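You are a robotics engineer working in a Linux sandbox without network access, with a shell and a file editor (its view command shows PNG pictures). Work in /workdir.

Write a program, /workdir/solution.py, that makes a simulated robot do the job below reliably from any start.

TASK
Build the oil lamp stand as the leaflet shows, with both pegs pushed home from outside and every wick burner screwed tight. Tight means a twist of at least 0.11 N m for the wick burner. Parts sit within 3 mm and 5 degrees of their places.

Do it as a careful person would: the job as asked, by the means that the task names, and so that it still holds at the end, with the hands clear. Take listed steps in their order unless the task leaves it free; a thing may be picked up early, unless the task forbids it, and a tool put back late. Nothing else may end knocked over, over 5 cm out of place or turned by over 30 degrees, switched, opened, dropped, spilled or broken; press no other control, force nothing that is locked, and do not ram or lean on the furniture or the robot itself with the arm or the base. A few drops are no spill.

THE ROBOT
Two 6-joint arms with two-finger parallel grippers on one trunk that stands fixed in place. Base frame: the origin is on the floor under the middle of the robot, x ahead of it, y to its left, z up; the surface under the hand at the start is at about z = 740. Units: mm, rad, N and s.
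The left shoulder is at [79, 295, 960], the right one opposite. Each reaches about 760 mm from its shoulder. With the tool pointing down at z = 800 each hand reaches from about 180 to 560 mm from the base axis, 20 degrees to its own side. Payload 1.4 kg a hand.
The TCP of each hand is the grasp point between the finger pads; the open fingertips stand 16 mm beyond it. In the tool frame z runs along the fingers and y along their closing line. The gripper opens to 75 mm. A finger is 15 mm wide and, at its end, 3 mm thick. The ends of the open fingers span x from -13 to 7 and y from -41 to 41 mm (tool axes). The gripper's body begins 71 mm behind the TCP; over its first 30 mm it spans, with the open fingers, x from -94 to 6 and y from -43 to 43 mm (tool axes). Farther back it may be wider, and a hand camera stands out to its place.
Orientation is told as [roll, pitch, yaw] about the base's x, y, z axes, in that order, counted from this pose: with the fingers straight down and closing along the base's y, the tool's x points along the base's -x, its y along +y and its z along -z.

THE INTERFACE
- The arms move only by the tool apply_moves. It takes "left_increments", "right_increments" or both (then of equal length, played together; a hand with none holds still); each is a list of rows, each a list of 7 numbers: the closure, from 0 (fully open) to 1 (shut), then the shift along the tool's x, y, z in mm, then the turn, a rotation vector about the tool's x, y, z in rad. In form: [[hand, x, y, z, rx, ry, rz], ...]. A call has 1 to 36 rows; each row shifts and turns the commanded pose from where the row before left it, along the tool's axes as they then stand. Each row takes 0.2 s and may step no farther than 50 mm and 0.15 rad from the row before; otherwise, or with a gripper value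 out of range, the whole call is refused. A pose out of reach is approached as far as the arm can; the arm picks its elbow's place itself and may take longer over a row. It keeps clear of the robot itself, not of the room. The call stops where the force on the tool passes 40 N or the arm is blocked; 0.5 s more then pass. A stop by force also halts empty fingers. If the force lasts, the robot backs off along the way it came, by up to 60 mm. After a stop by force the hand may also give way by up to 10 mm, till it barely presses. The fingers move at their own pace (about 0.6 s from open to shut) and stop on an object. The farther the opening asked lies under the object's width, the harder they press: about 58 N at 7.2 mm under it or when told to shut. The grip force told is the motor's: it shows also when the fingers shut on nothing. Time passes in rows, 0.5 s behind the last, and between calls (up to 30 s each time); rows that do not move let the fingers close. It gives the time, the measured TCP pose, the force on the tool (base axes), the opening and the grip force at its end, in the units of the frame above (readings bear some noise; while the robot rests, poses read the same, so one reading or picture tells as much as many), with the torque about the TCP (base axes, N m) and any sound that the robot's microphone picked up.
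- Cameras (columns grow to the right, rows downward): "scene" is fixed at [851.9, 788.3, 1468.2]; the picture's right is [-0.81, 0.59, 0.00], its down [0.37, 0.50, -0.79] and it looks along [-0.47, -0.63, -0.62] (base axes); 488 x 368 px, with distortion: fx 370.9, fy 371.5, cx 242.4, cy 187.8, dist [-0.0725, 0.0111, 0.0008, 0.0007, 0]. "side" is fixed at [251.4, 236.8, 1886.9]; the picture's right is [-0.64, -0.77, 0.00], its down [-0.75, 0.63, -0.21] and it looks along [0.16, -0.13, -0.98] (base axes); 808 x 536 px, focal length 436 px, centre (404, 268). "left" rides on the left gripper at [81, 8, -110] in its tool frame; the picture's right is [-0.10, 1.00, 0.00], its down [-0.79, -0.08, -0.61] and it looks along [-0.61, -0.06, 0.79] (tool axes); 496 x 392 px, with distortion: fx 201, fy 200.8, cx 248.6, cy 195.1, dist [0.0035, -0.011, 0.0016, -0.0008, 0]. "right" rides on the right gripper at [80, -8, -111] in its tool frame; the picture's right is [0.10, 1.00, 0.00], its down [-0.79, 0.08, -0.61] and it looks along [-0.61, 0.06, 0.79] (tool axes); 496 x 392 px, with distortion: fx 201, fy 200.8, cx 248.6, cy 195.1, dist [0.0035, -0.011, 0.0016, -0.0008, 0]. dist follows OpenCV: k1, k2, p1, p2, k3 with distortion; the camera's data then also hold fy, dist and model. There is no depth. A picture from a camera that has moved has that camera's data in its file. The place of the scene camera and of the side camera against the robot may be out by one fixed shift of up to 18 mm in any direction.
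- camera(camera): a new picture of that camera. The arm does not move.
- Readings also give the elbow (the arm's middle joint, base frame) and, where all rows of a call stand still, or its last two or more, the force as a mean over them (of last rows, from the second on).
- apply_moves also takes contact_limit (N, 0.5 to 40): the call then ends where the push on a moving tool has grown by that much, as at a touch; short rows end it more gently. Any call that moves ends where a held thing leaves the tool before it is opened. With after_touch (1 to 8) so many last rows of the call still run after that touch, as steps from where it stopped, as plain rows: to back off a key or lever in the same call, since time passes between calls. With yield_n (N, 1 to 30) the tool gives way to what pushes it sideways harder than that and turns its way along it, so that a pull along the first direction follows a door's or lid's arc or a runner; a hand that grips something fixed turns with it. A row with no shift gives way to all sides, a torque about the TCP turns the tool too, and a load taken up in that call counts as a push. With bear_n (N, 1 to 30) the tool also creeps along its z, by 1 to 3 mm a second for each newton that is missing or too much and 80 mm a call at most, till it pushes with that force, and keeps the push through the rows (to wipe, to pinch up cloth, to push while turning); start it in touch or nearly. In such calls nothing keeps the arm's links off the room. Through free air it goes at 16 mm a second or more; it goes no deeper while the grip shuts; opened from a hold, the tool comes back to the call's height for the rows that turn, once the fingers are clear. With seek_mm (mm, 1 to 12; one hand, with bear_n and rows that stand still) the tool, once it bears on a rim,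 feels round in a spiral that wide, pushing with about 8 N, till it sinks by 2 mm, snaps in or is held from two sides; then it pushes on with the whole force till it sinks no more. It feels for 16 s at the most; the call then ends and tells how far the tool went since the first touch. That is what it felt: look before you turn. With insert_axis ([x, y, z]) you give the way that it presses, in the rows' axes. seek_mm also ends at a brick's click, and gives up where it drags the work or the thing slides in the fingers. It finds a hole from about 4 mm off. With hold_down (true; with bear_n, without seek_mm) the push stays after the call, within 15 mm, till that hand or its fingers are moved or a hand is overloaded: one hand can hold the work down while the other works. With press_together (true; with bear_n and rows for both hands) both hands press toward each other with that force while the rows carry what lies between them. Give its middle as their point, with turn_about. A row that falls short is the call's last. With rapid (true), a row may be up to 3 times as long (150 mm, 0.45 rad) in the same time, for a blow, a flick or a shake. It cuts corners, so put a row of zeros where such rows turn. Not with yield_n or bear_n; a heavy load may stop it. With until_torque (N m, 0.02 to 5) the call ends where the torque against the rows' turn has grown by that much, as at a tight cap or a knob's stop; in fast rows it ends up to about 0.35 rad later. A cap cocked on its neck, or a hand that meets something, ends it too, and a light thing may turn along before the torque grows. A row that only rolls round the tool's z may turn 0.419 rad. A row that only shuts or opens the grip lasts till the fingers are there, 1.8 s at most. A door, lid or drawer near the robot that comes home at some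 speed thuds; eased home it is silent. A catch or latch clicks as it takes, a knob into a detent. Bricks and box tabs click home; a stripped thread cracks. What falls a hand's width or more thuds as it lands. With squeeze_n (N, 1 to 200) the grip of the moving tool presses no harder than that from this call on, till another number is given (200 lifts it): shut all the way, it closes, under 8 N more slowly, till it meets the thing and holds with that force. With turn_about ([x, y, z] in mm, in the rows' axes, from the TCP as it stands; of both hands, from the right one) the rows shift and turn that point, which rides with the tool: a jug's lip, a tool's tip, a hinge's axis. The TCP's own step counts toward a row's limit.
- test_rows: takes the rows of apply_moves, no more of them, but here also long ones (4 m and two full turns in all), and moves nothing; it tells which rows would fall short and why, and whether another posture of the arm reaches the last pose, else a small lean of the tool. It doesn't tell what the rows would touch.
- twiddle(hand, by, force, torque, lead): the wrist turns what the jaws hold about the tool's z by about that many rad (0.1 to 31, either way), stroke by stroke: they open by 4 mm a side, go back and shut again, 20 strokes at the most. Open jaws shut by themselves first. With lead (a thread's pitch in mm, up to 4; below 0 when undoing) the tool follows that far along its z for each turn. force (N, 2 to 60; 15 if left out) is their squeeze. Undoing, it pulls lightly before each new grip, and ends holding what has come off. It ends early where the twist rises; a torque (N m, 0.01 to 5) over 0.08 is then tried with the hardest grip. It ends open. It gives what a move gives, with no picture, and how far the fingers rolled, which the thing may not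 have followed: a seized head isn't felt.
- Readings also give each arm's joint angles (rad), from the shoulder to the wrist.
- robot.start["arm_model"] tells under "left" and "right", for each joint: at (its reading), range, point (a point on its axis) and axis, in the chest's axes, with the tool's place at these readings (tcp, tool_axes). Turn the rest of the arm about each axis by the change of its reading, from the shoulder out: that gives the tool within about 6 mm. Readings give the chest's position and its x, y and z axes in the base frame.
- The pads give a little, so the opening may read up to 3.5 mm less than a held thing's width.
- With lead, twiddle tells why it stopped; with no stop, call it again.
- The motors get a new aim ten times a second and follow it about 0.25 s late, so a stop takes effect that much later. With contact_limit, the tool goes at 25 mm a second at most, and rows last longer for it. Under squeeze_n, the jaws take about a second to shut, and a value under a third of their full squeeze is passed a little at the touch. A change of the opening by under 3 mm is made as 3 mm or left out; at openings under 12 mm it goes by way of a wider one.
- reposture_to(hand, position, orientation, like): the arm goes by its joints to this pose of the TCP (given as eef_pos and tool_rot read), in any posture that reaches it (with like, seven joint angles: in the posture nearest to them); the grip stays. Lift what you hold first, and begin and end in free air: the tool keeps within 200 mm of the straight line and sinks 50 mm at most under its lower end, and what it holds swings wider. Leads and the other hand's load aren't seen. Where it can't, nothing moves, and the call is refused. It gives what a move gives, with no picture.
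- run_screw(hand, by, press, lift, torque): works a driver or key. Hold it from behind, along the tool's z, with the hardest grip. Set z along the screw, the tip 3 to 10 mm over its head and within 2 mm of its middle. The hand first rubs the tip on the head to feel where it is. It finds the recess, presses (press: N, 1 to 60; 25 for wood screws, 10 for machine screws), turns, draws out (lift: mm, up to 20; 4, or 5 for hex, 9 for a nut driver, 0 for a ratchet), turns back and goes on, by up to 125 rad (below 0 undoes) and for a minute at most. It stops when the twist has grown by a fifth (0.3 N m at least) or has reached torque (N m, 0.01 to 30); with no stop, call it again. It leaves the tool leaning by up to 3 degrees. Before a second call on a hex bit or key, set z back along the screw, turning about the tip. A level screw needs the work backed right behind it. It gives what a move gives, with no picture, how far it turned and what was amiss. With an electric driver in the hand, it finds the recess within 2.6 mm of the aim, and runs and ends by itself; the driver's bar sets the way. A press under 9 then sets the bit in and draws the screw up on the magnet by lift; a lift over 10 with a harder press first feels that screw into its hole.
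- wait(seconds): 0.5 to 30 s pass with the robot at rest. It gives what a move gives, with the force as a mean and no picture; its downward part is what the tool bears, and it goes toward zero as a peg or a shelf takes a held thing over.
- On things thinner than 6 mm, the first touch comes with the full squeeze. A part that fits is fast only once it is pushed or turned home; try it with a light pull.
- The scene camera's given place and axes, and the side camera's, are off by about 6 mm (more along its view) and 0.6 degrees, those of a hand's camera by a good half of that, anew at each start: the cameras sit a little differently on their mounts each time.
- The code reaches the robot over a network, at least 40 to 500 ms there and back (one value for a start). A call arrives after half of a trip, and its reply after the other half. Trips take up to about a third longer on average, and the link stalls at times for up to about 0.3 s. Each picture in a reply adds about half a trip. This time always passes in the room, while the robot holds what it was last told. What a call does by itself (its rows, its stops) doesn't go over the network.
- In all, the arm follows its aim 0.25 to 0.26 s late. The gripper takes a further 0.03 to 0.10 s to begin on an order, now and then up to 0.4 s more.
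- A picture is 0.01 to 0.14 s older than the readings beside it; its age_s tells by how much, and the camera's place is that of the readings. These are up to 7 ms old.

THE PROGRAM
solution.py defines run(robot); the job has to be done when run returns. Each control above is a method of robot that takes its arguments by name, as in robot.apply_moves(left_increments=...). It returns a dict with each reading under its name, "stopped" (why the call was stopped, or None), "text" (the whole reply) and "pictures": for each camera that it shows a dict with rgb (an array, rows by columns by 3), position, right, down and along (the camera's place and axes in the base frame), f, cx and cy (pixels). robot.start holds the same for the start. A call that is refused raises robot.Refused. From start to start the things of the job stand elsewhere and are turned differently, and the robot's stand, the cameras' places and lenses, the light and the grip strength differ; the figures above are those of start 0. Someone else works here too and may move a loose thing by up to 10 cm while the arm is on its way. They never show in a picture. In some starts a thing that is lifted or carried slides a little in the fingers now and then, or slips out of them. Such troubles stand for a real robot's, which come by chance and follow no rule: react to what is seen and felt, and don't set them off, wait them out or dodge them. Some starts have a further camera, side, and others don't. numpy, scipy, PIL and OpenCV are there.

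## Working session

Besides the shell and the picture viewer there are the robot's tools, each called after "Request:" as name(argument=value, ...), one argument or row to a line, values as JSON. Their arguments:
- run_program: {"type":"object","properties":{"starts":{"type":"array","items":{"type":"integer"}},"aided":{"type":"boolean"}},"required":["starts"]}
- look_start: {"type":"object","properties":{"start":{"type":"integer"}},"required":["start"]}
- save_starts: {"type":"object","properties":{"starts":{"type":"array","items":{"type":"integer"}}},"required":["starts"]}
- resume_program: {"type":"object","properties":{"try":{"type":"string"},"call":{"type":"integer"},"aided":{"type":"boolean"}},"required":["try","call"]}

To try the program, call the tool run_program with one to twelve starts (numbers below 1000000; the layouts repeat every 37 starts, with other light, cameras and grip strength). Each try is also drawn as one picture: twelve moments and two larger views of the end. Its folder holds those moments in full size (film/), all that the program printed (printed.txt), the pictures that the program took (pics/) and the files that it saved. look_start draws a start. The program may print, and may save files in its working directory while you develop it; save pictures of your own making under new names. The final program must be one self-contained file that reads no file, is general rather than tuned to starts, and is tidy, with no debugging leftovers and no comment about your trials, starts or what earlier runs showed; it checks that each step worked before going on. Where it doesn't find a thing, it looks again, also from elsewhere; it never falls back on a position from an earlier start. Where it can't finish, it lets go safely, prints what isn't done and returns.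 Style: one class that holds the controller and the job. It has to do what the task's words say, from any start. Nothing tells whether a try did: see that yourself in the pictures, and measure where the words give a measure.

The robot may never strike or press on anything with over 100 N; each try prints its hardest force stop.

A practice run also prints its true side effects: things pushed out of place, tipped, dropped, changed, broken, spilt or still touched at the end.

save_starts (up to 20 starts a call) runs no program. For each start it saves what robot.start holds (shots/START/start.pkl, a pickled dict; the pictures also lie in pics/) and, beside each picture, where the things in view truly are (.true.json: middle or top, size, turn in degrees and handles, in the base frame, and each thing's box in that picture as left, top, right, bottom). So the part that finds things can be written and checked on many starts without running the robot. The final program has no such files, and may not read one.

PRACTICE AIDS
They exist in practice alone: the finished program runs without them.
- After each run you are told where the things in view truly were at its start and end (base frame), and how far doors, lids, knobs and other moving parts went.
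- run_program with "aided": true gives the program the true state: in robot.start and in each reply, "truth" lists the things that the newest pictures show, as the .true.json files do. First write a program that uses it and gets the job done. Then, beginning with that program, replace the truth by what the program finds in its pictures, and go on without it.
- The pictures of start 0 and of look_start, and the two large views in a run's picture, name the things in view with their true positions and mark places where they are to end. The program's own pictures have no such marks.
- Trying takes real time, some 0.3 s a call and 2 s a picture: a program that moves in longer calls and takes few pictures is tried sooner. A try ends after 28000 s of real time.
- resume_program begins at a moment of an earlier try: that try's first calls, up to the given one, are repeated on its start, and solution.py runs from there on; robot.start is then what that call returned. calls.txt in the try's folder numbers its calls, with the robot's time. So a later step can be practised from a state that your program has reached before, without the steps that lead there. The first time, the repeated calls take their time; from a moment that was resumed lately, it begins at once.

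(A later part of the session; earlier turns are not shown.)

```bash
cd /workdir && cat src/e_grip.py
```

```text
    # ------------------------------------------------------------ finding the parts

    def survey(self):
        """Looks over the whole table, and maps the parts and whatever else stands there."""
        tours = []
        for arm in self.arms:
            self.calibrate_camera(self.view(arm, self.robot.start["pictures"][arm.name]))
        for arm in self.arms:
            tours.append([])
            for x, y, heading, tilt in LOOKOUTS:
                with contextlib.suppress(Setback):
                    self.travel(arm, aimed([x, y * arm.side, 972], heading * arm.side, tilt))
                tours[-1].append((arm, self.picture(arm), self.reading))
        views = self.map_out(tours)
        views += map(self.outline, self.hunt())
        for view in views:
            view.frame = self.frames(view.arm, view.joints)[1] @ view.arm.camera.frame
        top, heights = carve(views, self.bodies() + TRUNK)
        self.table_top = ndimage.distance_transform_edt(np.pad(top, 1))[1:-1, 1:-1] * CELL
        self.note_clutter(heights)

    def outline(self, view):
        """Keeps no more of a view than where it shows the bare table."""
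        view.cloth, view.joints = np.uint8(likeness(view, "cloth") > 0.5), view.arm.joints
        grey = view.image.mean(2)
        view.bright = np.uint8(grey > 0.7 * np.median(np.append(grey[view.cloth > 0], 80)))
        view.image = view.light = view.chroma = view.maps = None
        return view

    def map_out(self, tours):
        """Works through each arm's pictures twice, in one order after another till all agree."""
        blank, latest = self.state(), self.reading
        for attempt in range(12):
            del self.things[:], self.nodes[len(blank[1]):]
            first = 2 * (attempt // 2) % len(tours[0])
            shots = [shot for tour in tours[::(-1) ** attempt] for shot in tour[first:] + tour[:first]]
            for _ in range(2):
                self.restore(blank)
                together = np.reshape([lever(thing.frame[:3, 3] - 400 * X) for thing in self.things], (-1, 6))
                apart = np.kron(np.eye(len(self.things)), spread([3, 3, 0.1], [0.002, 0.002, 0.03]))
                self.covariance = block_diag(
                    self.covariance, apart + together @ spread([6, 6, 0], [0, 0, 0.02]) @ together.T)
                views = []
                for arm, picture, reading in shots:
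                    self.take(reading)
                    views.append(self.outline(self.look(arm, picture)))
            found, amiss = np.sum([(view.found, view.amiss) for view in views], 0)
            self.note_map(attempt, found, amiss)
            if amiss < found * (0.15 + 0.03 * attempt) and self.sure("base") and self.sure("rail"):
                break
        self.take(latest)
        return views

    def note_map(self, *values):
        pass

    def go_and_see(self, arms, point, nearest, taste):
        """Takes one of some arms to where it sees a point; a function rates the line of sight."""
        options, count = [], 400
        floor = TABLE + max([SHAPES[kind].skin[:, 2].max() for kind in self.missing()], default=0) + 30
        for arm in arms:
            other = self.other(arm)
            screens = solids_of(self.bodies(other.load) + TRUNK + self.limbs(other, 0) * bool(other.load))
            swing = np.arctan2(*(point - shoulder(arm.side))[1::-1])
            tools = aimed(point, swing + self.random.uniform(-1.2, 1.2, count), self.random.uniform(0, 0.8, count))
            ranges = self.random.uniform(nearest, 450, count)
            rays = unit(self.random.uniform([-0.55, -0.6, 1], [0.2, 0.6, 1], (count, 3)))
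            tools = tools @ shift(-ranges[:, None] * rays - arm.mount[:3, 3])
            joints = self.reach(arm, tools, spare=0.08)
            able = np.flatnonzero(np.isfinite(joints[:, 0]) & (tools[:, 2, 3] > floor))
            for index in able[self.clearance(arm, joints[able], OPENING, self.obstacles(arm)) > 35]:
                eye = apply(tools[index], arm.mount[None, :3, 3])[0]
                sight = unit(eye - point)
                cost = (ranges[index] + self.random.uniform(0, 120) + taste(sight) + 40 * arm.parked
                        + 300 * hidden((point + 45 * sight)[None], eye, screens)[0]
                        + 300 * (np.linalg.norm(eye - self.where(arm.camera)[:3, 3]) < 90))
                options.append((cost, arm, tools[index]))
        for _, arm, tool in sorted(options, key=lambda each: each[0])[:3]:
            with contextlib.suppress(Setback):
                self.travel(arm, tool, OPENING, alone=len(arms) > 1)
                return arm
        return None

    def peek(self, point, nearest=170, taste=lambda sight: 0):
        """Looks at a point from one of the places that a hand can get to."""
        arm = self.go_and_see(self.arms, point, nearest, taste)
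        return arm and self.look(arm)

    def hunt(self):
        """Takes more views, of the likeliest places first, while parts are missing."""
        for attempt in range(12):
            if not self.missing():
                self.losses = []
                return
            places = [self.where(thing)[:3, 3] for thing in self.things if not thing.trusted]
            if places and attempt % 4 < 3:
                place = self.random.choice(places)
            elif self.losses and attempt % 3 < 2:
                place = self.random.choice(self.losses) + self.random.normal(0, 12 * attempt, 3)
            elif self.hints and attempt % 2:
                place = self.hints.pop()
            else:
                odds = ((self.table_top > 30) * (1 + 20 * (np.abs(self.heights - 70) < 60))).ravel()
                place = self.random.choice(CELLS[:, :, 0].reshape(-1, 3), p=odds / odds.sum())
            view = self.peek(np.r_[place[:2], TABLE + 20], nearest=250)
            if view:
                yield view

    # ------------------------------------------------------------ choosing moves

    def seats(self):
        return [seat for step in self.steps for seat in step]

    def seat_pose(self, seat, height=0.0):
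        """Where a part belongs, or so much before that on its way in."""
        if seat.on is None:
            return self.where(seat.thing)
        under = self.where(seat.on.thing) if seat.on.thing else self.seat_pose(seat.on)
        return under @ seat.frame @ shift(height * Z)

    def planned(self, steps):
        return [(SHAPES[seat.kind], self.seat_pose(seat)) for step in steps for seat in step if not seat.thing]

    def loose(self, *kinds):
        return [thing for kind in kinds or GRIPS.keys() - {"rail"} for thing in self.sure(kind) if not thing.seat]

    def strain(self, joints):
        """A cost for postures near the ends of the joints' travel."""
        spare = np.minimum(joints - LOWEST, HIGHEST - joints).min(-1)
        return 0.12 / spare + 2 * ramp(joints[..., 2], 1.0, 0.4) ** 2 + 0.3 * joints[..., 5] ** 2

    def rate(self, arm, kind, frame, bodies, slack, way_in=LIFT):
        """The cost of each grip, under each symmetry, on a part at a pose among other bodies."""
        choices = GRIPS[kind]
        tools = frame @ SYMMETRIES[kind] @ np.array([grip.frame for grip in choices])[:, None]
        widths = np.array([grip.width for grip in choices])[:, None]
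        costs = np.full(tools.shape[:2], np.inf)
        joints = self.reach(arm, np.stack([tools, tools @ shift(-18 * Z), tools @ shift(-STANDOFF * Z),
                                           shift(way_in) @ tools]))
        able = np.isfinite(joints[..., 0]).all(0) & (tools[..., 2, 2] < 0.1)
        others = solids_of(bodies + TRUNK)
        for width in np.unique(widths[able.any(1)]):
            chosen, wide = able & (widths == width), min(width + 2 * slack, OPENING)
            room = np.full(chosen.shape, 99.0)
            for stage, gap in ((0, wide), (0, width), (1, wide), (2, wide), (3, width)):
                room[chosen] = np.minimum(room[chosen], self.clearance(arm, joints[stage][chosen], gap, others))
                chosen &= room > 1.5
            costs[chosen] = 4 / room[chosen] + self.strain(joints[0][chosen])
        lean = np.arctan2(-tools[..., 2, 0], -tools[..., 2, 2])
        eyes = apply(tools @ shift(-STANDOFF * Z), arm.mount[None, :3, 3]).reshape(-1, 3)
        costs += 2.5 * hidden(eyes, frame[:3, 3] + way_in, solids_of([SHELF])).reshape(costs.shape)
        for tool in self.mishaps:
            costs += 5 * (np.linalg.norm((tools - tool) * [80, 80, 80, 1], axis=(-2, -1)) < 70)
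        return (costs + 2 * (lean - 0.2) ** 2 + 3 * tools[..., 2, 1] ** 2
                + np.array([grip.cost for grip in choices])[:, None])

    def station(self, kind, frame, bodies, slack, way_in=LIFT, thing=None, seat=None):
        """A pose at which a part is taken or left, with the costs of all grips of both arms."""
        costs = np.array([self.rate(arm, kind, frame, bodies, slack, way_in) for arm in self.arms])
        return Record(kind=kind, frame=frame, thing=thing, seat=seat, costs=costs, best=costs.min(2))

    def start_of(self, thing, bodies):
        return self.station(thing.kind, self.where(thing), bodies, SLACK, thing=thing)

    def stops_for(self, thing):
        """Free places on the table where a part can be left, in the rests that may help."""
        bodies = self.bodies(thing) + self.planned(self.steps)
        grid = np.mgrid[250:500:15, -540:541:15, TABLE + 15:TABLE + 16].reshape(3, -1).T
        solids = solids_of(bodies + TRUNK)
        room = np.min([distance(grid, solids), sample(self.clutter, grid), sample(self.table_top, grid) + 10], 0)
        awkward = np.linalg.norm(np.abs(grid[:, :2]) - [350, 170], axis=1) / 8
        families = RESTS[thing.kind][thing.kind == "peg":1 if self.upright(thing) and thing.kind != "peg" else None]
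        stops = []
        for _ in range(8):
            best = np.argmax(np.minimum(room, 110) - awkward)
            for frame in shift(grid[best] - 15 * Z) @ np.concatenate([family[::2] for family in families]):
                skin = apply(frame, thing.shape.skin)
                if min(distance(skin, solids).min(), sample(self.clutter, skin).min(),
                       sample(self.table_top, skin).min() - 10) > 12:
                    stops.append(self.station(thing.kind, frame, bodies, SLACK))
                    stops[-1].best += (110 - min(room[best], 110)) / 30
            room = np.minimum(room, np.linalg.norm(grid - grid[best], axis=1) - 60)
        return stops

    def find_way(self, things, seats, ignored=()):
        """The moves of the cheapest way from a part to a seat or, with no seats, aside."""
        def link(one, two):
            return (one.best + two.best).min() if one.kind == two.kind else np.inf

        starts = [self.start_of(thing, self.bodies(thing, *ignored)) for thing in things]
        ends = [self.station(seat.kind, self.seat_pose(seat, seat.short),
                             self.bodies(*ignored, *(thing for thing in things if thing.parent)), 5,
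                             (seat.rim + 8) * self.seat_pose(seat)[:3, 2], seat=seat) for seat in seats]
        direct = np.array([[link(start, end) for end in ends] for start in starts])
        pairs = sorted(zip(*linear_sum_assignment(np.minimum(direct, 25))), key=lambda pair: direct[pair])
        if pairs and direct[pairs[0]] < 14:
            return [self.move_between(starts[pairs[0][0]], ends[pairs[0][1]])]
        for start in sorted(starts, key=lambda each: each.best.min()):
            if np.isinf(start.best.min()):
                break
            stops = self.stops_for(start.thing)
            nodes = [start, *stops, *ends]
            graph = np.array([[np.inf if one.seat else link(one, two) + 6 for two in nodes] for one in nodes])
            costs, before = csgraph.dijkstra(graph, indices=0, return_predecessors=True)
            costs[:len(nodes) - len(ends) if ends else 1] = np.inf
            if np.isfinite(costs.min()):
                way = [costs.argmin()]
                while way[0]:
                    way.insert(0, before[way[0]])
                return [self.move_between(nodes[one], nodes[two]) for one, two in zip(way, way[1:])]
        return []

    def move_between(self, start, end):
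        arm, index = np.unravel_index((start.best + end.best).argmin(), start.best.shape)
        taken, left = (SYMMETRIES[start.kind][each.costs[arm, index].argmin()] for each in (start, end))
        grip = GRIPS[start.kind][index]
        return Record(arm=self.arms[arm], thing=start.thing, end=end, width=grip.width,
                      turn=taken @ inverse(left), grip=left @ grip.frame,
                      tools=np.array([start.frame @ taken, end.frame @ left]) @ grip.frame)

    def in_the_way(self, things, arm, tools, gap):
        """Those of some things that the arm would touch with its tool at these poses."""
        centres, radii = self.balls(arm, self.reach(arm, tools, spare=0.0), gap)
        return [thing for thing in things if np.nanmin(distance(
            centres.reshape(-1, 3), solids_of([(thing.shape, self.where(thing))])).reshape(-1, len(radii)) - radii) < 2]

    def next_move(self, things, seats):
        """A move that brings one of these parts on, if need be by clearing a neighbour away."""
        if moves := self.find_way(things, seats):
            return moves[0]
        movable = [thing for thing in self.loose() if thing not in things
                   and np.isfinite(self.start_of(thing, self.bodies(thing)).best.min())]
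        blocking = []
        for move in self.find_way(things, seats, movable):
            tools = [move.tools @ shift(-back * Z) for back in (0, 18, STANDOFF)] + [shift(LIFT) @ move.tools]
            blocking += self.in_the_way(movable, move.arm, np.concatenate(tools), move.width + 2 * SLACK + 2)
        if not blocking:
            for thing in things:
                thing.trusted, thing.eyes = bool(thing.parent), []  # it may have been mistaken
            raise Setback("no grip reaches the %s" % things[0].kind)
        return self.clearing(blocking[:1])

    def clearing(self, things):
        if moves := self.find_way(things, []):
            return moves[0]
        raise Setback("there is no room to work")

    # ------------------------------------------------------------ taking and carrying

    def sight(self, arm, thing, doubt):
        """Takes a picture in which a thing has to be found, if need be a little out of place."""
        view = self.look(arm)
        return thing in self.things and (self.found(thing) or self.measure(view, thing, doubt))

    def in_tool_axes(self, arm, covariance, thing):
        """A covariance about the point of pinch in the tool's axes, as one of a thing's pose."""
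        tool = self.where(arm.tool)
        change = lever(self.where(thing)[:3, 3] - apply(tool, PINCH[None])[0]) @ twice(tool[:3, :3])
        return change @ covariance @ change.T

    def approach(self, arm, thing, grip, gap, alone=True):
        """Brings the open fingers round a part, and makes sure on the way that it is still there."""
        def at(back):
            return self.where(thing) @ grip @ shift(-back * Z)

        def check(needed):
            if not self.sight(arm, thing, self.sliding(thing, 5, 0.1)) and needed:
                thing.trusted = not thing.seen or thing.seen.count < 25
            if (thing not in self.sure(thing.kind)
                    or (np.abs(difference(at(0), planned)) > [12] * 3 + [0.25] * 3).any()):
                raise Setback("the %s is not where it was" % thing.kind)

        planned = at(0)
        far = self.reach(arm, between(at(STANDOFF), at(120)))
        if np.isfinite(far).all() and self.clearance(arm, far, gap, self.obstacles(arm)).min() > 5:
            self.travel(arm, at(120), gap, alone)
            check(needed=False)
            self.glide(arm, at(STANDOFF), pace=25)
        else:
            self.travel(arm, at(STANDOFF), gap, alone)
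        check(needed=True)
        self.settle(arm, at(STANDOFF), 4, shift(PINCH), tries=1)
        self.glide(arm, at(12))
        check(needed=False)
        self.settle(arm, at(0), 1.5, shift(PINCH), tries=3)
        if np.linalg.norm(self.miss(arm, at(0), shift(PINCH))[:3]) > 5:
            raise Setback("the hand does not get to the %s" % thing.kind)

    def shut_on(self, arms, thing, widths):
        self.fingers(arms, 0, squeeze_n=SQUEEZE[thing.kind])
        if not all(-5 < self.gap(arm) - width < 3 for arm, width in zip(arms, widths)):
            self.loosen(thing, self.sliding(thing, 4, 0.1))
            raise Setback("the fingers missed the %s" % thing.kind)

    def pick(self, move):
        arm, thing = move.arm, move.thing
        thing.frame = thing.frame @ move.turn
        self.approach(arm, thing, move.grip, min(move.width + 2 * SLACK, OPENING))
        self.shut_on([arm], thing, [move.width])
        arm.origin, arm.width = self.where(thing), self.gap(arm)
        self.hold(arm, thing, move.grip)
        self.look(arm)
        self.glide(arm, shift(LIFT) @ self.where(arm.tool))
        self.check_load(arm)

    def hold(self, arm, thing, grip):
        """Notes that the fingers have shut on a thing, and so have centred and squared it."""
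        self.attach(thing, arm.tool)
        self.loosen(thing, self.in_tool_axes(arm, spread([0.7, 3, 0.3], [0.04, 0.006, 0.06]), thing))
        arm.load, arm.in_doubt = thing, False
        sight = unit(self.where(thing)[:3, 3] - self.where(arm.camera)[:3, 3])
        bias = spread(0.15, 0.006)
        bias[:3, :3] += 2.0 ** 2 * np.outer(sight, sight)
        self.assume(arm.image, thing, np.eye(4), bias)
        offset = difference(shift(PINCH), thing.frame @ grip @ shift(PINCH))
        slopes = np.zeros((6, len(self.covariance)))
        slopes[:, thing.at] = lever(PINCH - thing.frame[:3, 3])
        information = np.diag([0, 1 / 0.4 ** 2, 0, 1 / 0.01 ** 2, 0, 1 / 0.01 ** 2])
        self.update(slopes, information, information @ offset)

    def holds(self, arm):
        return self.gap(arm) > arm.width - 6

    def check_load(self, arm):
        """Looks how the carried thing now sits between the fingers, where it may have slid down."""
        thing = arm.load
        if not self.holds(arm):
            raise Setback("the %s slipped out" % thing.kind)
        self.loosen(thing, self.in_tool_axes(arm, spread([0.3, 0.05, 0.3], [0.002, 0.004, 0.002]), thing))
        picture, slide = self.picture(arm), spread([0.5, 0.5, 5], 0)
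        view = self.view(arm, picture)
        fast, slid = (self.match(view, thing, doubt) for doubt in (0, slide))
        if fast and slid and slid.good and slid.support > fast.support + 0.07 and slid.step[2] < -1:
            self.measure(view, thing, slide)
            arm.in_doubt = True
        self.look(arm, picture)
        arm.in_doubt |= self.amiss(thing)

    def witness(self, arm):
        """Has the other hand's camera see the carried thing from the side, where any slip shows."""
        thing, other, closing = arm.load, self.other(arm), self.where(arm.tool)[:3, 1]
        doubt = self.in_tool_axes(arm, spread([3, 0.3, 3], [0.01, 0.1, 0.01]), thing)
        arm.in_doubt, seen = False, False
        for scale in (1, 1, 9):
            if not self.go_and_see([other], self.where(thing)[:3, 3], 170, lambda sight: -400 * abs(sight @ closing)):
                break
            view, before = self.view(other, self.picture(other)), self.state()
            self.loosen(thing, scale * doubt)
            self.track(view)
            if seen := self.found(thing) and thing.seen.support > 0.6:
                break
            self.restore(before)
        self.park(other)
        self.look(arm)
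        if not seen and self.amiss(thing) and not self.sight(arm, thing, 4 * doubt):
            raise Setback("the %s is not seen in the hand" % thing.kind)

    def carrying(self, arm, frame):
        """The tool pose that brings the carried thing to a pose."""
        return frame @ inverse(arm.load.frame)

    def align(self, arm, target, tolerance, rounds):
        """Brings the carried thing to a pose that a function gives, by sight."""
        for _ in range(rounds):
            self.check_load(arm)
            if arm.in_doubt:
                self.witness(arm)
            if self.settle(arm, self.carrying(arm, target()), tolerance, arm.load.frame) == 0:
                return

    def release(self, arm, parent):
        """Lets go of the carried thing and draws the hand back; tells whether it is still seen."""
        thing, arm.load = arm.load, None
        self.attach(thing, parent)
        thing.votes = 0
        self.loosen(thing, spread(1, np.array([1, 1, thing.kind not in ROUND]) * 0.02))
        self.fingers([arm], self.gap(arm) + 11)
        self.relax(arm)
        self.glide(arm, self.where(arm.tool) @ shift(-STANDOFF * Z))
        return self.sight(arm, thing, spread(3, 0.06))

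    def set_down(self, arm, frame):
        """Leaves the carried part on the table."""
        thing = arm.load
        self.travel(arm, self.carrying(arm, shift(LIFT) @ frame))
        self.align(arm, lambda: shift(6 * Z) @ frame, 1.5, rounds=2)
        self.glide(arm, self.carrying(arm, shift(-2 * Z) @ frame), pace=5, learn=False)
        if not self.release(arm, None):
            thing.trusted = False
            raise Setback("the %s did not stay where it was left" % thing.kind)

    def put_back(self, arm):
        """Leaves the carried part where it came from or, if the hand cannot, at a free place."""
        thing = arm.load
        frames = [arm.origin] if apply(arm.origin, thing.shape.skin)[:, 2].min() < TABLE + 8 else []
        frames = np.reshape(frames + [stop.frame for stop in self.stops_for(thing)], (-1, 1, 4, 4))
        frames = (frames @ SYMMETRIES[thing.kind]).reshape(-1, 4, 4)
        tools = self.carrying(arm, frames)
        joints = self.reach(arm, np.stack([tools, shift(LIFT) @ tools, tools @ shift(-STANDOFF * Z)], 1))
        for index in np.flatnonzero(np.isfinite(joints).all((1, 2))):
            if self.clearance(arm, joints[index], self.gap(arm) + 11, self.obstacles(arm)).min() > 1:
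                return self.set_down(arm, frames[index])
        raise Setback("there is no place for the %s" % thing.kind)
```

```bash
cd /workdir && cat src/f_job.py
```

```text
    # ------------------------------------------------------------ putting parts into their seats

    def offset(self, thing, seat):
        """How a part is shifted and turned from its seat, in the seat's axes."""
        step = difference(inverse(self.seat_pose(seat)) @ self.where(thing), np.eye(4))
        if thing.kind in ROUND:
            step[3:] = np.cross(Z, (inverse(self.seat_pose(seat)) @ self.where(thing))[:3, 2])
        return step

    def in_place(self, thing, seat, short):
        """Whether a part is in its seat. There only the finial is still free to stand askew."""
        step = self.offset(thing, seat)
        step[2] -= np.clip(step[2], 0, short)
        return (np.hypot(*step[:2]) < 3 + seat.play and abs(step[2]) < 3.5
                and np.linalg.norm(step[3:]) < np.radians(3.5 if thing.kind == "finial" else 7))

    def sink(self, arm, seat, height):
        """Moves the carried part along its way in. It is centred only where the seat does not guide it."""
        way = height * Z - self.offset(arm.load, seat)[:3] * [seat.play > 1, seat.play > 1, 1]
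        self.glide(arm, shift(self.seat_pose(seat)[:3, :3] @ way) @ self.where(arm.tool), pace=6, learn=False)

    def feel_round(self, arm, seat, depth):
        """Slides the carried part over the rim of its seat in a spiral, till it drops in."""
        touch = self.offset(arm.load, seat)[2]
        for inner in (1.0, 2.5, 4.0):
            angles, radii = np.linspace(0, 6 * np.pi, 33), np.linspace(inner, inner + 1.5, 33)
            points = np.column_stack([radii * np.cos(angles), radii * np.sin(angles), np.full(33, touch - 3.5)])
            way = self.through(arm, self.carrying(arm, self.seat_pose(seat) @ shift(points)))
            self.send([(arm, self.with_lead(arm, way[1:]))])
            if self.offset(arm.load, seat)[2] < touch - min(depth, 2):
                return

    def check_stand(self, arm):
        """Makes sure that the stand was seen in the last view, or is in one more."""
        base, *parts = self.stand()
        if not any(map(self.found, [base, *parts])) and not self.sight(arm, base, self.sliding(base, 5, 0.02)):
            self.loosen(base, self.sliding(base, 15, 0.05))
            base.trusted = bool(parts)
            raise Setback("the stand is not where it was")

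    def enter(self, arm, seat):
        """Brings the carried part into the mouth of its seat, by sight and by touch."""
        thing, depth = arm.load, min((seat.rim - seat.short) / 2, 3) + 0.75 * seat.give
        for attempt in range(12):
            aside = shift(np.r_[self.random.normal(0, 0.3 * (attempt > 1) * np.sqrt(attempt), 2), 0])
            arm.in_doubt |= attempt % 3 == 2
            self.align(arm, lambda: self.seat_pose(seat, seat.rim + 4) @ aside, 0.8, rounds=3)
            self.check_stand(arm)
            tap = self.seat_pose(seat, seat.rim - 6 - seat.give) @ aside
            self.glide(arm, self.carrying(arm, tap), pace=5, learn=False)
            if attempt % 2 and seat.kind != "burner" and self.offset(thing, seat)[2] > seat.rim - depth:
                self.feel_round(arm, seat, depth)
            self.loosen(seat.on.thing, spread([0.3, 0.3, 0.05], 0.002))
            self.check_load(arm)
            if self.offset(thing, seat)[2] < seat.rim - depth and self.go_home(arm, seat):
                return
            self.sink(arm, seat, seat.rim + 4)
        raise Setback("the %s does not find its seat" % seat.kind)

    def go_home(self, arm, seat):
        """Moves the carried part on into its seat; tells whether it got there."""
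        for force in (0, 6) if seat.give else (0, 6, 11):
            if force:
                self.press([(arm, -force * self.seat_pose(seat)[:3, 2], self.where(arm.load)[:3, 3])])
            self.sink(arm, seat, seat.short - 3)
            left = self.offset(arm.load, seat)[2] - seat.short
            if left < 1.2 + seat.give / 2:
                return True
        return left < 2.5 + seat.give / 4

    def insert(self, arm, seat):
        thing = arm.load
        over = seat.rim + (34 if seat.kind == "chimney" else 18)
        for height in (over, over - 10):
            tool = self.carrying(arm, self.seat_pose(seat, height))
            if np.isfinite(self.reach(arm, tool)).all():
                break
        self.travel(arm, tool)
        self.enter(arm, seat)
        self.release(arm, seat.on.thing)
        self.confirm(thing, seat)

    def confirm(self, thing, seat):
        """Counts a part as seated if it is seen in its seat, which from then on holds it true."""
        short, supports = {"peg": 20, "burner": 7}.get(seat.kind, 0), []
        for _ in range(3):
            if self.found(thing) and self.in_place(thing, seat, short):
                break
            self.loosen(thing, spread(1, 0.02))
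            view = self.peek(self.where(thing)[:3, 3] + 20 * Z)
            if view and not self.found(thing):
                self.measure(view, thing, spread(3, 0.06))
            supports += [thing.seen.support] if thing.seen else []
        if max(supports, default=1) < 0.42:
            self.lose(thing)
            raise Setback("the %s did not stay in its seat" % thing.kind)
        if not self.in_place(thing, seat, short):
            raise Setback("the %s does not sit right" % thing.kind)
        seat.thing, thing.seat, seat.done = thing, seat, not short
        axes = twice(self.seat_pose(seat)[:3, :3])
        information = axes @ np.linalg.inv(spread(
            [seat.play, seat.play, 0.3 + 3 * short], [0.005 + short / 800] * 2 + [1])) @ axes.T
        self.update(self.relative(thing, seat.on.thing)[1], information,
                    -information @ axes @ self.offset(thing, seat))

    def carry_out(self, move):
        self.pick(move)
        if move.end.seat:
            self.insert(move.arm, move.end.seat)
        else:
            self.set_down(move.arm, move.end.frame)

    # ------------------------------------------------------------ the rail, in both hands

    def rail_grips(self, rail, seat, bodies):
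        """For each arm, a grip on its own end of the rail; None if there is no such pair."""
        options, pairs = [[], []], []
        for arm, holds in zip(self.arms, options):
            end = int(self.where(rail)[1, 0] * arm.side > 0)
            costs = (self.rate(arm, "rail", self.where(rail), bodies, 8)
                     + self.rate(arm, "rail", self.seat_pose(seat), bodies, 8, (seat.rim + 14) * Z))[:, end]
            for index in np.argsort(costs)[:min(np.isfinite(costs).sum(), 12)]:
                frame = SYMMETRIES["rail"][end] @ GRIPS["rail"][index].frame
                tools = self.where(rail) @ frame @ shift([[0, 0, 0], [0, 0, -STANDOFF]])
                centres, radii = self.balls(arm, self.reach(arm, tools), OPENING)
                holds.append(Record(arm=arm, frame=frame, width=GRIPS["rail"][index].width, cost=costs[index],
                                    centres=np.concatenate(centres), radii=np.tile(radii, 2)))
        for one, two in itertools.product(*options):
            room = (np.linalg.norm(one.centres[:, None] - two.centres, axis=2) - one.radii[:, None] - two.radii).min()
            if room > 25:
                pairs.append((one.cost + two.cost + 60 / room, one, two))
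        return min(pairs, key=lambda pair: pair[0])[1:] if pairs else None

    def pinches(self):
        return np.array([apply(self.where(arm.tool), PINCH[None])[0] for arm in self.arms])

    def move_rail(self, rail, *frames, pace=12.0):
        """Takes the rail through some poses with both hands, and looks where it got to."""
        start, before = self.where(rail), self.pinches()
        way = np.concatenate([between(*leg) for leg in zip((start, *frames), frames)])
        try:
            self.follow([(arm, self.through(arm, way @ inverse(start) @ self.where(arm.tool)))
                         for arm in self.arms], pace, learn=False)
        finally:
            after = self.pinches()
            turn = np.cross(unit(before[0] - before[1]), unit(after[0] - after[1]))
            rail.frame = shift(after.mean(0)) @ spin(turn) @ shift(-before.mean(0)) @ rail.frame
            size = min(0.3 + np.abs(after - before).max() / 30, 2.5)
            self.loosen(rail, spread(size, np.array([1, 4, 1]) * size / 200))
        if not all(map(self.holds, self.arms)):
            raise Setback("the rail slipped out")
        if not any([self.sight(arm, rail, spread(4, 0.04)) for arm in self.arms]):
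            raise Setback("the rail is not seen in the hands")

    def rail_ends(self, rail, seat):
        """How far the rail's two holes are from their places."""
        holes = np.array([-X, X]) * POST_AT
        return apply(inverse(self.seat_pose(seat)) @ self.where(rail), holes) - holes

    def thread_rail(self, rail, seat):
        """Brings the rail's holes over both tenons."""
        for attempt in range(8):
            aside = shift(np.r_[self.random.normal(0, 0.25 * np.sqrt(attempt), 2), 0])
            for _ in range(4):
                self.move_rail(rail, self.seat_pose(seat, seat.rim + 3) @ aside)
                if np.abs(self.rail_ends(rail, seat) - aside[:3, 3])[:, :2].max() < 0.7:
                    break
            self.move_rail(rail, self.seat_pose(seat, seat.rim - 6) @ aside, pace=5)
            if self.rail_ends(rail, seat)[:, 2].max() < seat.rim - 3:
                return
        raise Setback("the rail does not find the tenons")

    def let_rail_go(self):
        self.fingers(self.arms, min(max(arm.width for arm in self.arms) + 14, OPENING))
        for arm in self.arms:
            self.relax(arm)
        for arm in self.arms:
            self.glide(arm, self.where(arm.tool) @ shift(-STANDOFF * Z))

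    def fit_rail(self, rail, seat):
        if self.where(rail)[:3, 0] @ self.seat_pose(seat)[:3, 0] < 0:
            rail.frame = rail.frame @ SYMMETRIES["rail"][1]
        holds = (self.rail_grips(rail, seat, self.bodies(rail))
                 or self.rail_grips(rail, seat, self.bodies(rail, *self.loose())))
        if not holds:
            raise Setback("no grips reach the rail")
        origin, over = self.where(rail), self.seat_pose(seat, seat.rim + 14)
        raised = shift((over[2, 3] - origin[2, 3]) * Z) @ origin
        way = np.concatenate([[origin], between(origin, raised), between(raised, over), [self.seat_pose(seat)]])
        blocking = [thing for hold in holds for thing in self.in_the_way(self.loose(), hold.arm, np.concatenate(
            [way @ hold.frame, way[[0, -1]] @ hold.frame @ shift(-STANDOFF * Z)]), hold.width + 16)]
        blocking += [thing for thing in self.loose() if distance(
            apply(way[4:], rail.shape.skin).reshape(-1, 3), solids_of([(thing.shape, self.where(thing))])).min() < 8]
        if blocking:
            self.carry_out(self.clearing(blocking[:1]))
            return
        for hold in holds:
            self.approach(hold.arm, rail, hold.frame, min(hold.width + 16, OPENING), alone=hold is holds[0])
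        self.shut_on(self.arms, rail, [hold.width for hold in holds])
        for arm in self.arms:
            arm.width = self.gap(arm)
        origin = self.where(rail)
        try:
            self.move_rail(rail, shift(20 * Z) @ origin)
            self.move_rail(rail, raised, over, pace=20)
            self.thread_rail(rail, seat)
            for height in (20, 5, -3):
                self.move_rail(rail, self.seat_pose(seat, height), pace=8)
        except Setback:
            with contextlib.suppress(Setback):
                lifted = shift((over[2, 3] - self.where(rail)[2, 3]) * Z) @ self.where(rail)
                away = np.linalg.norm((self.where(rail) - origin)[:2, 3]) > 20
                self.move_rail(rail, *[lifted, raised] * int(away), origin)
            self.let_rail_go()
            self.lose(rail)
            raise
        self.attach(rail, seat.on.thing)
        self.loosen(rail, spread(1, 0.003))
        self.let_rail_go()
        for arm in self.arms:
            self.sight(arm, rail, spread(3, 0.02))
        self.confirm(rail, seat)

    # ------------------------------------------------------------ pegs and burners

    def squeeze_pegs(self, pushers):
        """Pushes both pegs, harder as they stop short; tells how far they are left from home."""
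        force, left = 4, 20.0
        for _ in range(12):
            before = self.pinches()
            self.press([(each.arm, -force * each.out, point + 4 * self.where(each.arm.tool)[:3, 2])
                        for each, point in zip(pushers, before)])
            closer = np.linalg.norm(before[0] - before[1]) - np.linalg.norm(np.subtract(*self.pinches()))
            felt = np.mean([self.miss(each.arm, self.seat_pose(each.seat) @ each.frame)[:3] @ -each.out
                            for each in pushers])
            if felt < -4:  # a fingertip has slid off
                break
            left, force = felt, force + 3 * (closer < 1.5)
            if force > min((7 if left < 1.5 else 13) + 4 * self.peg_pushes, 25):
                break
        return left

    def push_pegs(self, seats):
        """Pushes both pegs home at once, so that each hand holds the stand against the other."""
        seats = sorted(seats, key=lambda seat: -self.seat_pose(seat)[1, 3])
        pushers = []
        for arm, seat in zip(self.arms, seats):
            out = self.seat_pose(seat)[:3, 2]
            costs = self.rate(arm, "push", self.seat_pose(seat), self.bodies(seat.thing), 1, 28 * out)
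            if np.isinf(costs.min()):
                raise Setback("no fingertip reaches the end of a peg")
            index, turn = np.unravel_index(costs.argmin(), costs.shape)
            frame = SYMMETRIES["push"][turn] @ GRIPS["push"][index].frame
            self.travel(arm, self.where(seat.thing) @ shift(12 * Z) @ frame, 0, alone=not pushers)
            for away in (4, 0):
                self.look(arm)
                self.glide(arm, self.seat_pose(seat, self.offset(seat.thing, seat)[2] + away) @ frame, pace=6)
                self.settle(arm, self.seat_pose(seat, self.offset(seat.thing, seat)[2] + away) @ frame, 1.5, tries=2)
            pushers.append(Record(arm=arm, seat=seat, out=out, frame=frame))
        left = self.squeeze_pegs(pushers)
        self.loosen(self.steps[0][0].thing, spread([1, 3, 0], [0, 0, 0.005]))
        for each in pushers:
            peg = each.seat.thing
            height = np.clip(left, 0, max(self.offset(peg, each.seat)[2], 0))
            self.assume(peg, peg.parent, each.seat.frame @ shift(height * Z), spread(0.4, 0.015))
            self.loosen(peg, np.pad(np.outer(each.out, each.out) * 3 ** 2, (0, 3)))
            self.relax(each.arm)
            self.glide(each.arm, shift(15 * each.out) @ self.where(each.arm.tool) @ shift(-25 * Z))
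        for each in pushers:
            peg = each.seat.thing
            for _ in range(3):
                self.peek(self.where(peg)[:3, 3] + 40 * each.out, 140, lambda sight: 400 * abs(sight @ each.out))
                if self.found(peg):
                    break
            each.seat.done = self.offset(peg, each.seat)[2] < (3.5 if left < 1.5 else 1.5) + self.peg_pushes / 2
        self.peg_pushes += 1
        if not all(seat.done for seat in seats):
            raise Setback("a peg is not home yet")

    def screwing_grip(self, burner):
        """The arm, the grip and the two headings between which a burner is best turned."""
        options, frame = [], shift(self.seat_pose(burner.seat)[:3, 3])
        for arm in self.arms:
            costs = np.maximum(*(self.rate(arm, "burner", shift(height * Z) @ frame, self.bodies(burner), 6)
                                 for height in (0, burner.seat.short)))
            for count in range(2, 10):
                spans = np.mean([np.roll(costs, -step, 1) for step in range(count + 1)], 0) + 24 / count
                index, first = np.unravel_index(spans.argmin(), spans.shape)
                options.append((spans.min(), arm, GRIPS["burner"][index], first * np.pi / 12, count * np.pi / 12))
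        cost, arm, grip, low, span = min(options, key=lambda each: each[0])
        if np.isinf(cost):
            raise Setback("no grip can turn a burner")
        return arm, grip, low + span, low

    def stroke(self, arm, tools, force, point):
        """Turns the gripped burner while bearing down, which keeps its lamp still. Gives the twist."""
        tools = tools[np.r_[0, 0, 0, :len(tools), -1, -1, -1]]
        way = self.through(arm, tools)[1:]
        aims = self.with_lead(arm, way)
        for index, (joints, tool) in enumerate(zip(way, tools)):
            push = -force * min((index + 1) / 3, 1) * Z
            turns = jacobian(arm.side, self.true_joints(arm, joints))
            aims[index] += np.r_[push, np.cross(point - tool[:3, 3], push)] @ turns / STIFFNESS
        if reason := self.send([(arm, aims)]):
            raise Setback(reason)
        arm.lag = way[-1] - arm.joints
        twist = self.reading[arm.name + "_ft_torque"][2]
        self.send([(arm, np.linspace(arm.aim, arm.joints + arm.lead.mean(0), 4)[1:])])
        return twist

    def screw(self, seat):
        burner, lamp = seat.thing, seat.on.thing
        arm, grip, high, low = self.screwing_grip(burner)

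        def at(heading):
            centre = self.seat_pose(seat, self.offset(burner, seat)[2])[:3, 3]
            return shift(centre) @ spin(np.asarray(heading)[..., None] * Z) @ grip.frame

        self.travel(arm, at(high) @ shift(-STANDOFF * Z), grip.width + 12)
        self.sight(arm, burner, spread(2, 0.02))
        self.settle(arm, at(high) @ shift(-STANDOFF * Z), 3, tries=1)
        self.glide(arm, at(high))
        headings, turned, at_stop = np.linspace(high, low, int((high - low) / 0.11) + 2), 0.0, 0
        while turned < 45:
            self.sight(arm, burner, spread([0.5, 0.5, 2], 0.02))
            self.settle(arm, at(high), 1.0, shift(PINCH), tries=3)
            height = self.offset(burner, seat)[2]
            force = 11 if turned < 1.5 else 18 if height > 0.5 else min(22 + 4 * at_stop, 32)
            self.fingers([arm], 0, squeeze_n=50)
            if not -5 < self.gap(arm) - grip.width < 3:
                raise Setback("the fingers missed a burner")
            twist = self.stroke(arm, at(headings), force, self.where(burner)[:3, 3])
            self.fingers([arm], grip.width + 12)
            turned, at_stop = turned + high - low, at_stop + (height <= 0.5)
            self.note_stroke(arm, height, force, twist)
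            sunk = np.clip((high - low) * PITCH / (2 * np.pi), 0, max(height, 0))
            burner.frame = shift(-sunk * Z) @ burner.frame
            self.loosen(burner, spread([0.1, 0.1, 0.5], [0.003, 0.003, 0]))
            self.loosen(lamp, spread([0.4, 0.4, 0.05], [0.004, 0.004, 0]))
            if at_stop >= 2 and twist > 0.2:
                seat.done = True
                break
            self.follow([(arm, self.through(arm, at(headings[::-1])))], 30)
        self.glide(arm, self.where(arm.tool) @ shift(-STANDOFF * Z))
        if not seat.done:
            raise Setback("a burner does not get tight")

    def note_stroke(self, *values):
        pass

    # ------------------------------------------------------------ the job

    def rescue(self, step):
        """A move aside for a later part that the growing stand would shut in, if there is one."""
        fixed = self.bodies(*self.loose(), *self.loose("rail"))
        for index in range(self.steps.index(step) + 1, len(self.steps)):
            for thing in self.loose(*{seat.kind for seat in self.steps[index]} - {"rail"} or ["post"]):
                if self.start_of(thing, fixed + self.planned(self.steps[:index + 1])).best.min() > 10:
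                    with contextlib.suppress(Setback):
                        return self.next_move([thing], [])
        return None

    def advance(self, step):
        """Does the next thing that a step of the leaflet needs."""
        free = [seat for seat in step if not seat.thing]
        placed = [seat for seat in step if seat.thing and not seat.done]
        things = self.loose(*{seat.kind for seat in free})
        things = [thing for thing in things if thing.parent] or things  # one that sits badly goes first
        if placed and placed[0].kind == "burner":
            self.screw(placed[0])
        elif not free:
            self.push_pegs(step)
        elif not things:
            raise Setback("the %s is not found" % free[0].kind)
        elif free[0].kind == "base":
            free[0].thing, things[0].seat, free[0].done = things[0], free[0], True
        elif len(free) == len(step) and (move := self.rescue(step)):
            self.carry_out(move)
        elif free[0].kind == "rail":
            self.fit_rail(things[0], free[0])
        else:
            self.carry_out(self.next_move(things, free))

    def let_go(self, arm):
        """Frees a hand after a setback; what it still holds goes back to where it came from."""
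        if arm.load and not self.holds(arm):
            self.lose(arm.load)
            arm.load = None
        self.relax(arm)
        if arm.load:
            with contextlib.suppress(Setback):
                self.glide(arm, shift(25 * Z) @ self.where(arm.tool))
            self.put_back(arm)
        elif not arm.parked:
            if self.reading[arm.name + "_finger_force"] > 3:
                self.fingers([arm], self.gap(arm) + 12)
            with contextlib.suppress(Setback):
                self.glide(arm, self.where(arm.tool) @ shift(-STANDOFF * Z))

    def recover(self):
        if self.upset:
            self.mishaps += [self.where(arm.tool) for arm in self.arms if not arm.parked]
            for arm in self.arms:
                self.let_go(arm)
        self.upset = False
        for _ in self.hunt():
            pass
        self.note_clutter(self.heights)

    def build(self):
        """Works on the first unfinished step till none is left, or one fails too often."""
        self.survey()
        setbacks = [0] * len(self.steps)
        for _ in range(150):
            undone = [index for index, step in enumerate(self.steps) if not all(seat.done for seat in step)]
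            if not undone or setbacks[undone[0]] > 11:
                return
            try:
                if self.upset or self.missing():
                    self.recover()
                self.advance(next(step for step in self.steps if not all(seat.done for seat in step)))
            except (Setback, self.robot.Refused) as setback:
                print("Setback:", setback)
                setbacks[undone[0]] += 1
                self.upset = True

    def finish(self):
        """Leaves the hands empty and clear, and tells what is not done."""
        for arm in self.arms:
            with contextlib.suppress(Setback, self.robot.Refused):
                if self.upset:
                    self.let_go(arm)
                self.park(arm)
        undone = [seat.kind for seat in self.seats() if not seat.done]
        print("Not done: " + ", ".join(undone) if undone else "The lamp stand is built.")


def run(robot):
    job = LampStand(robot)
    job.build()
    job.finish()
```

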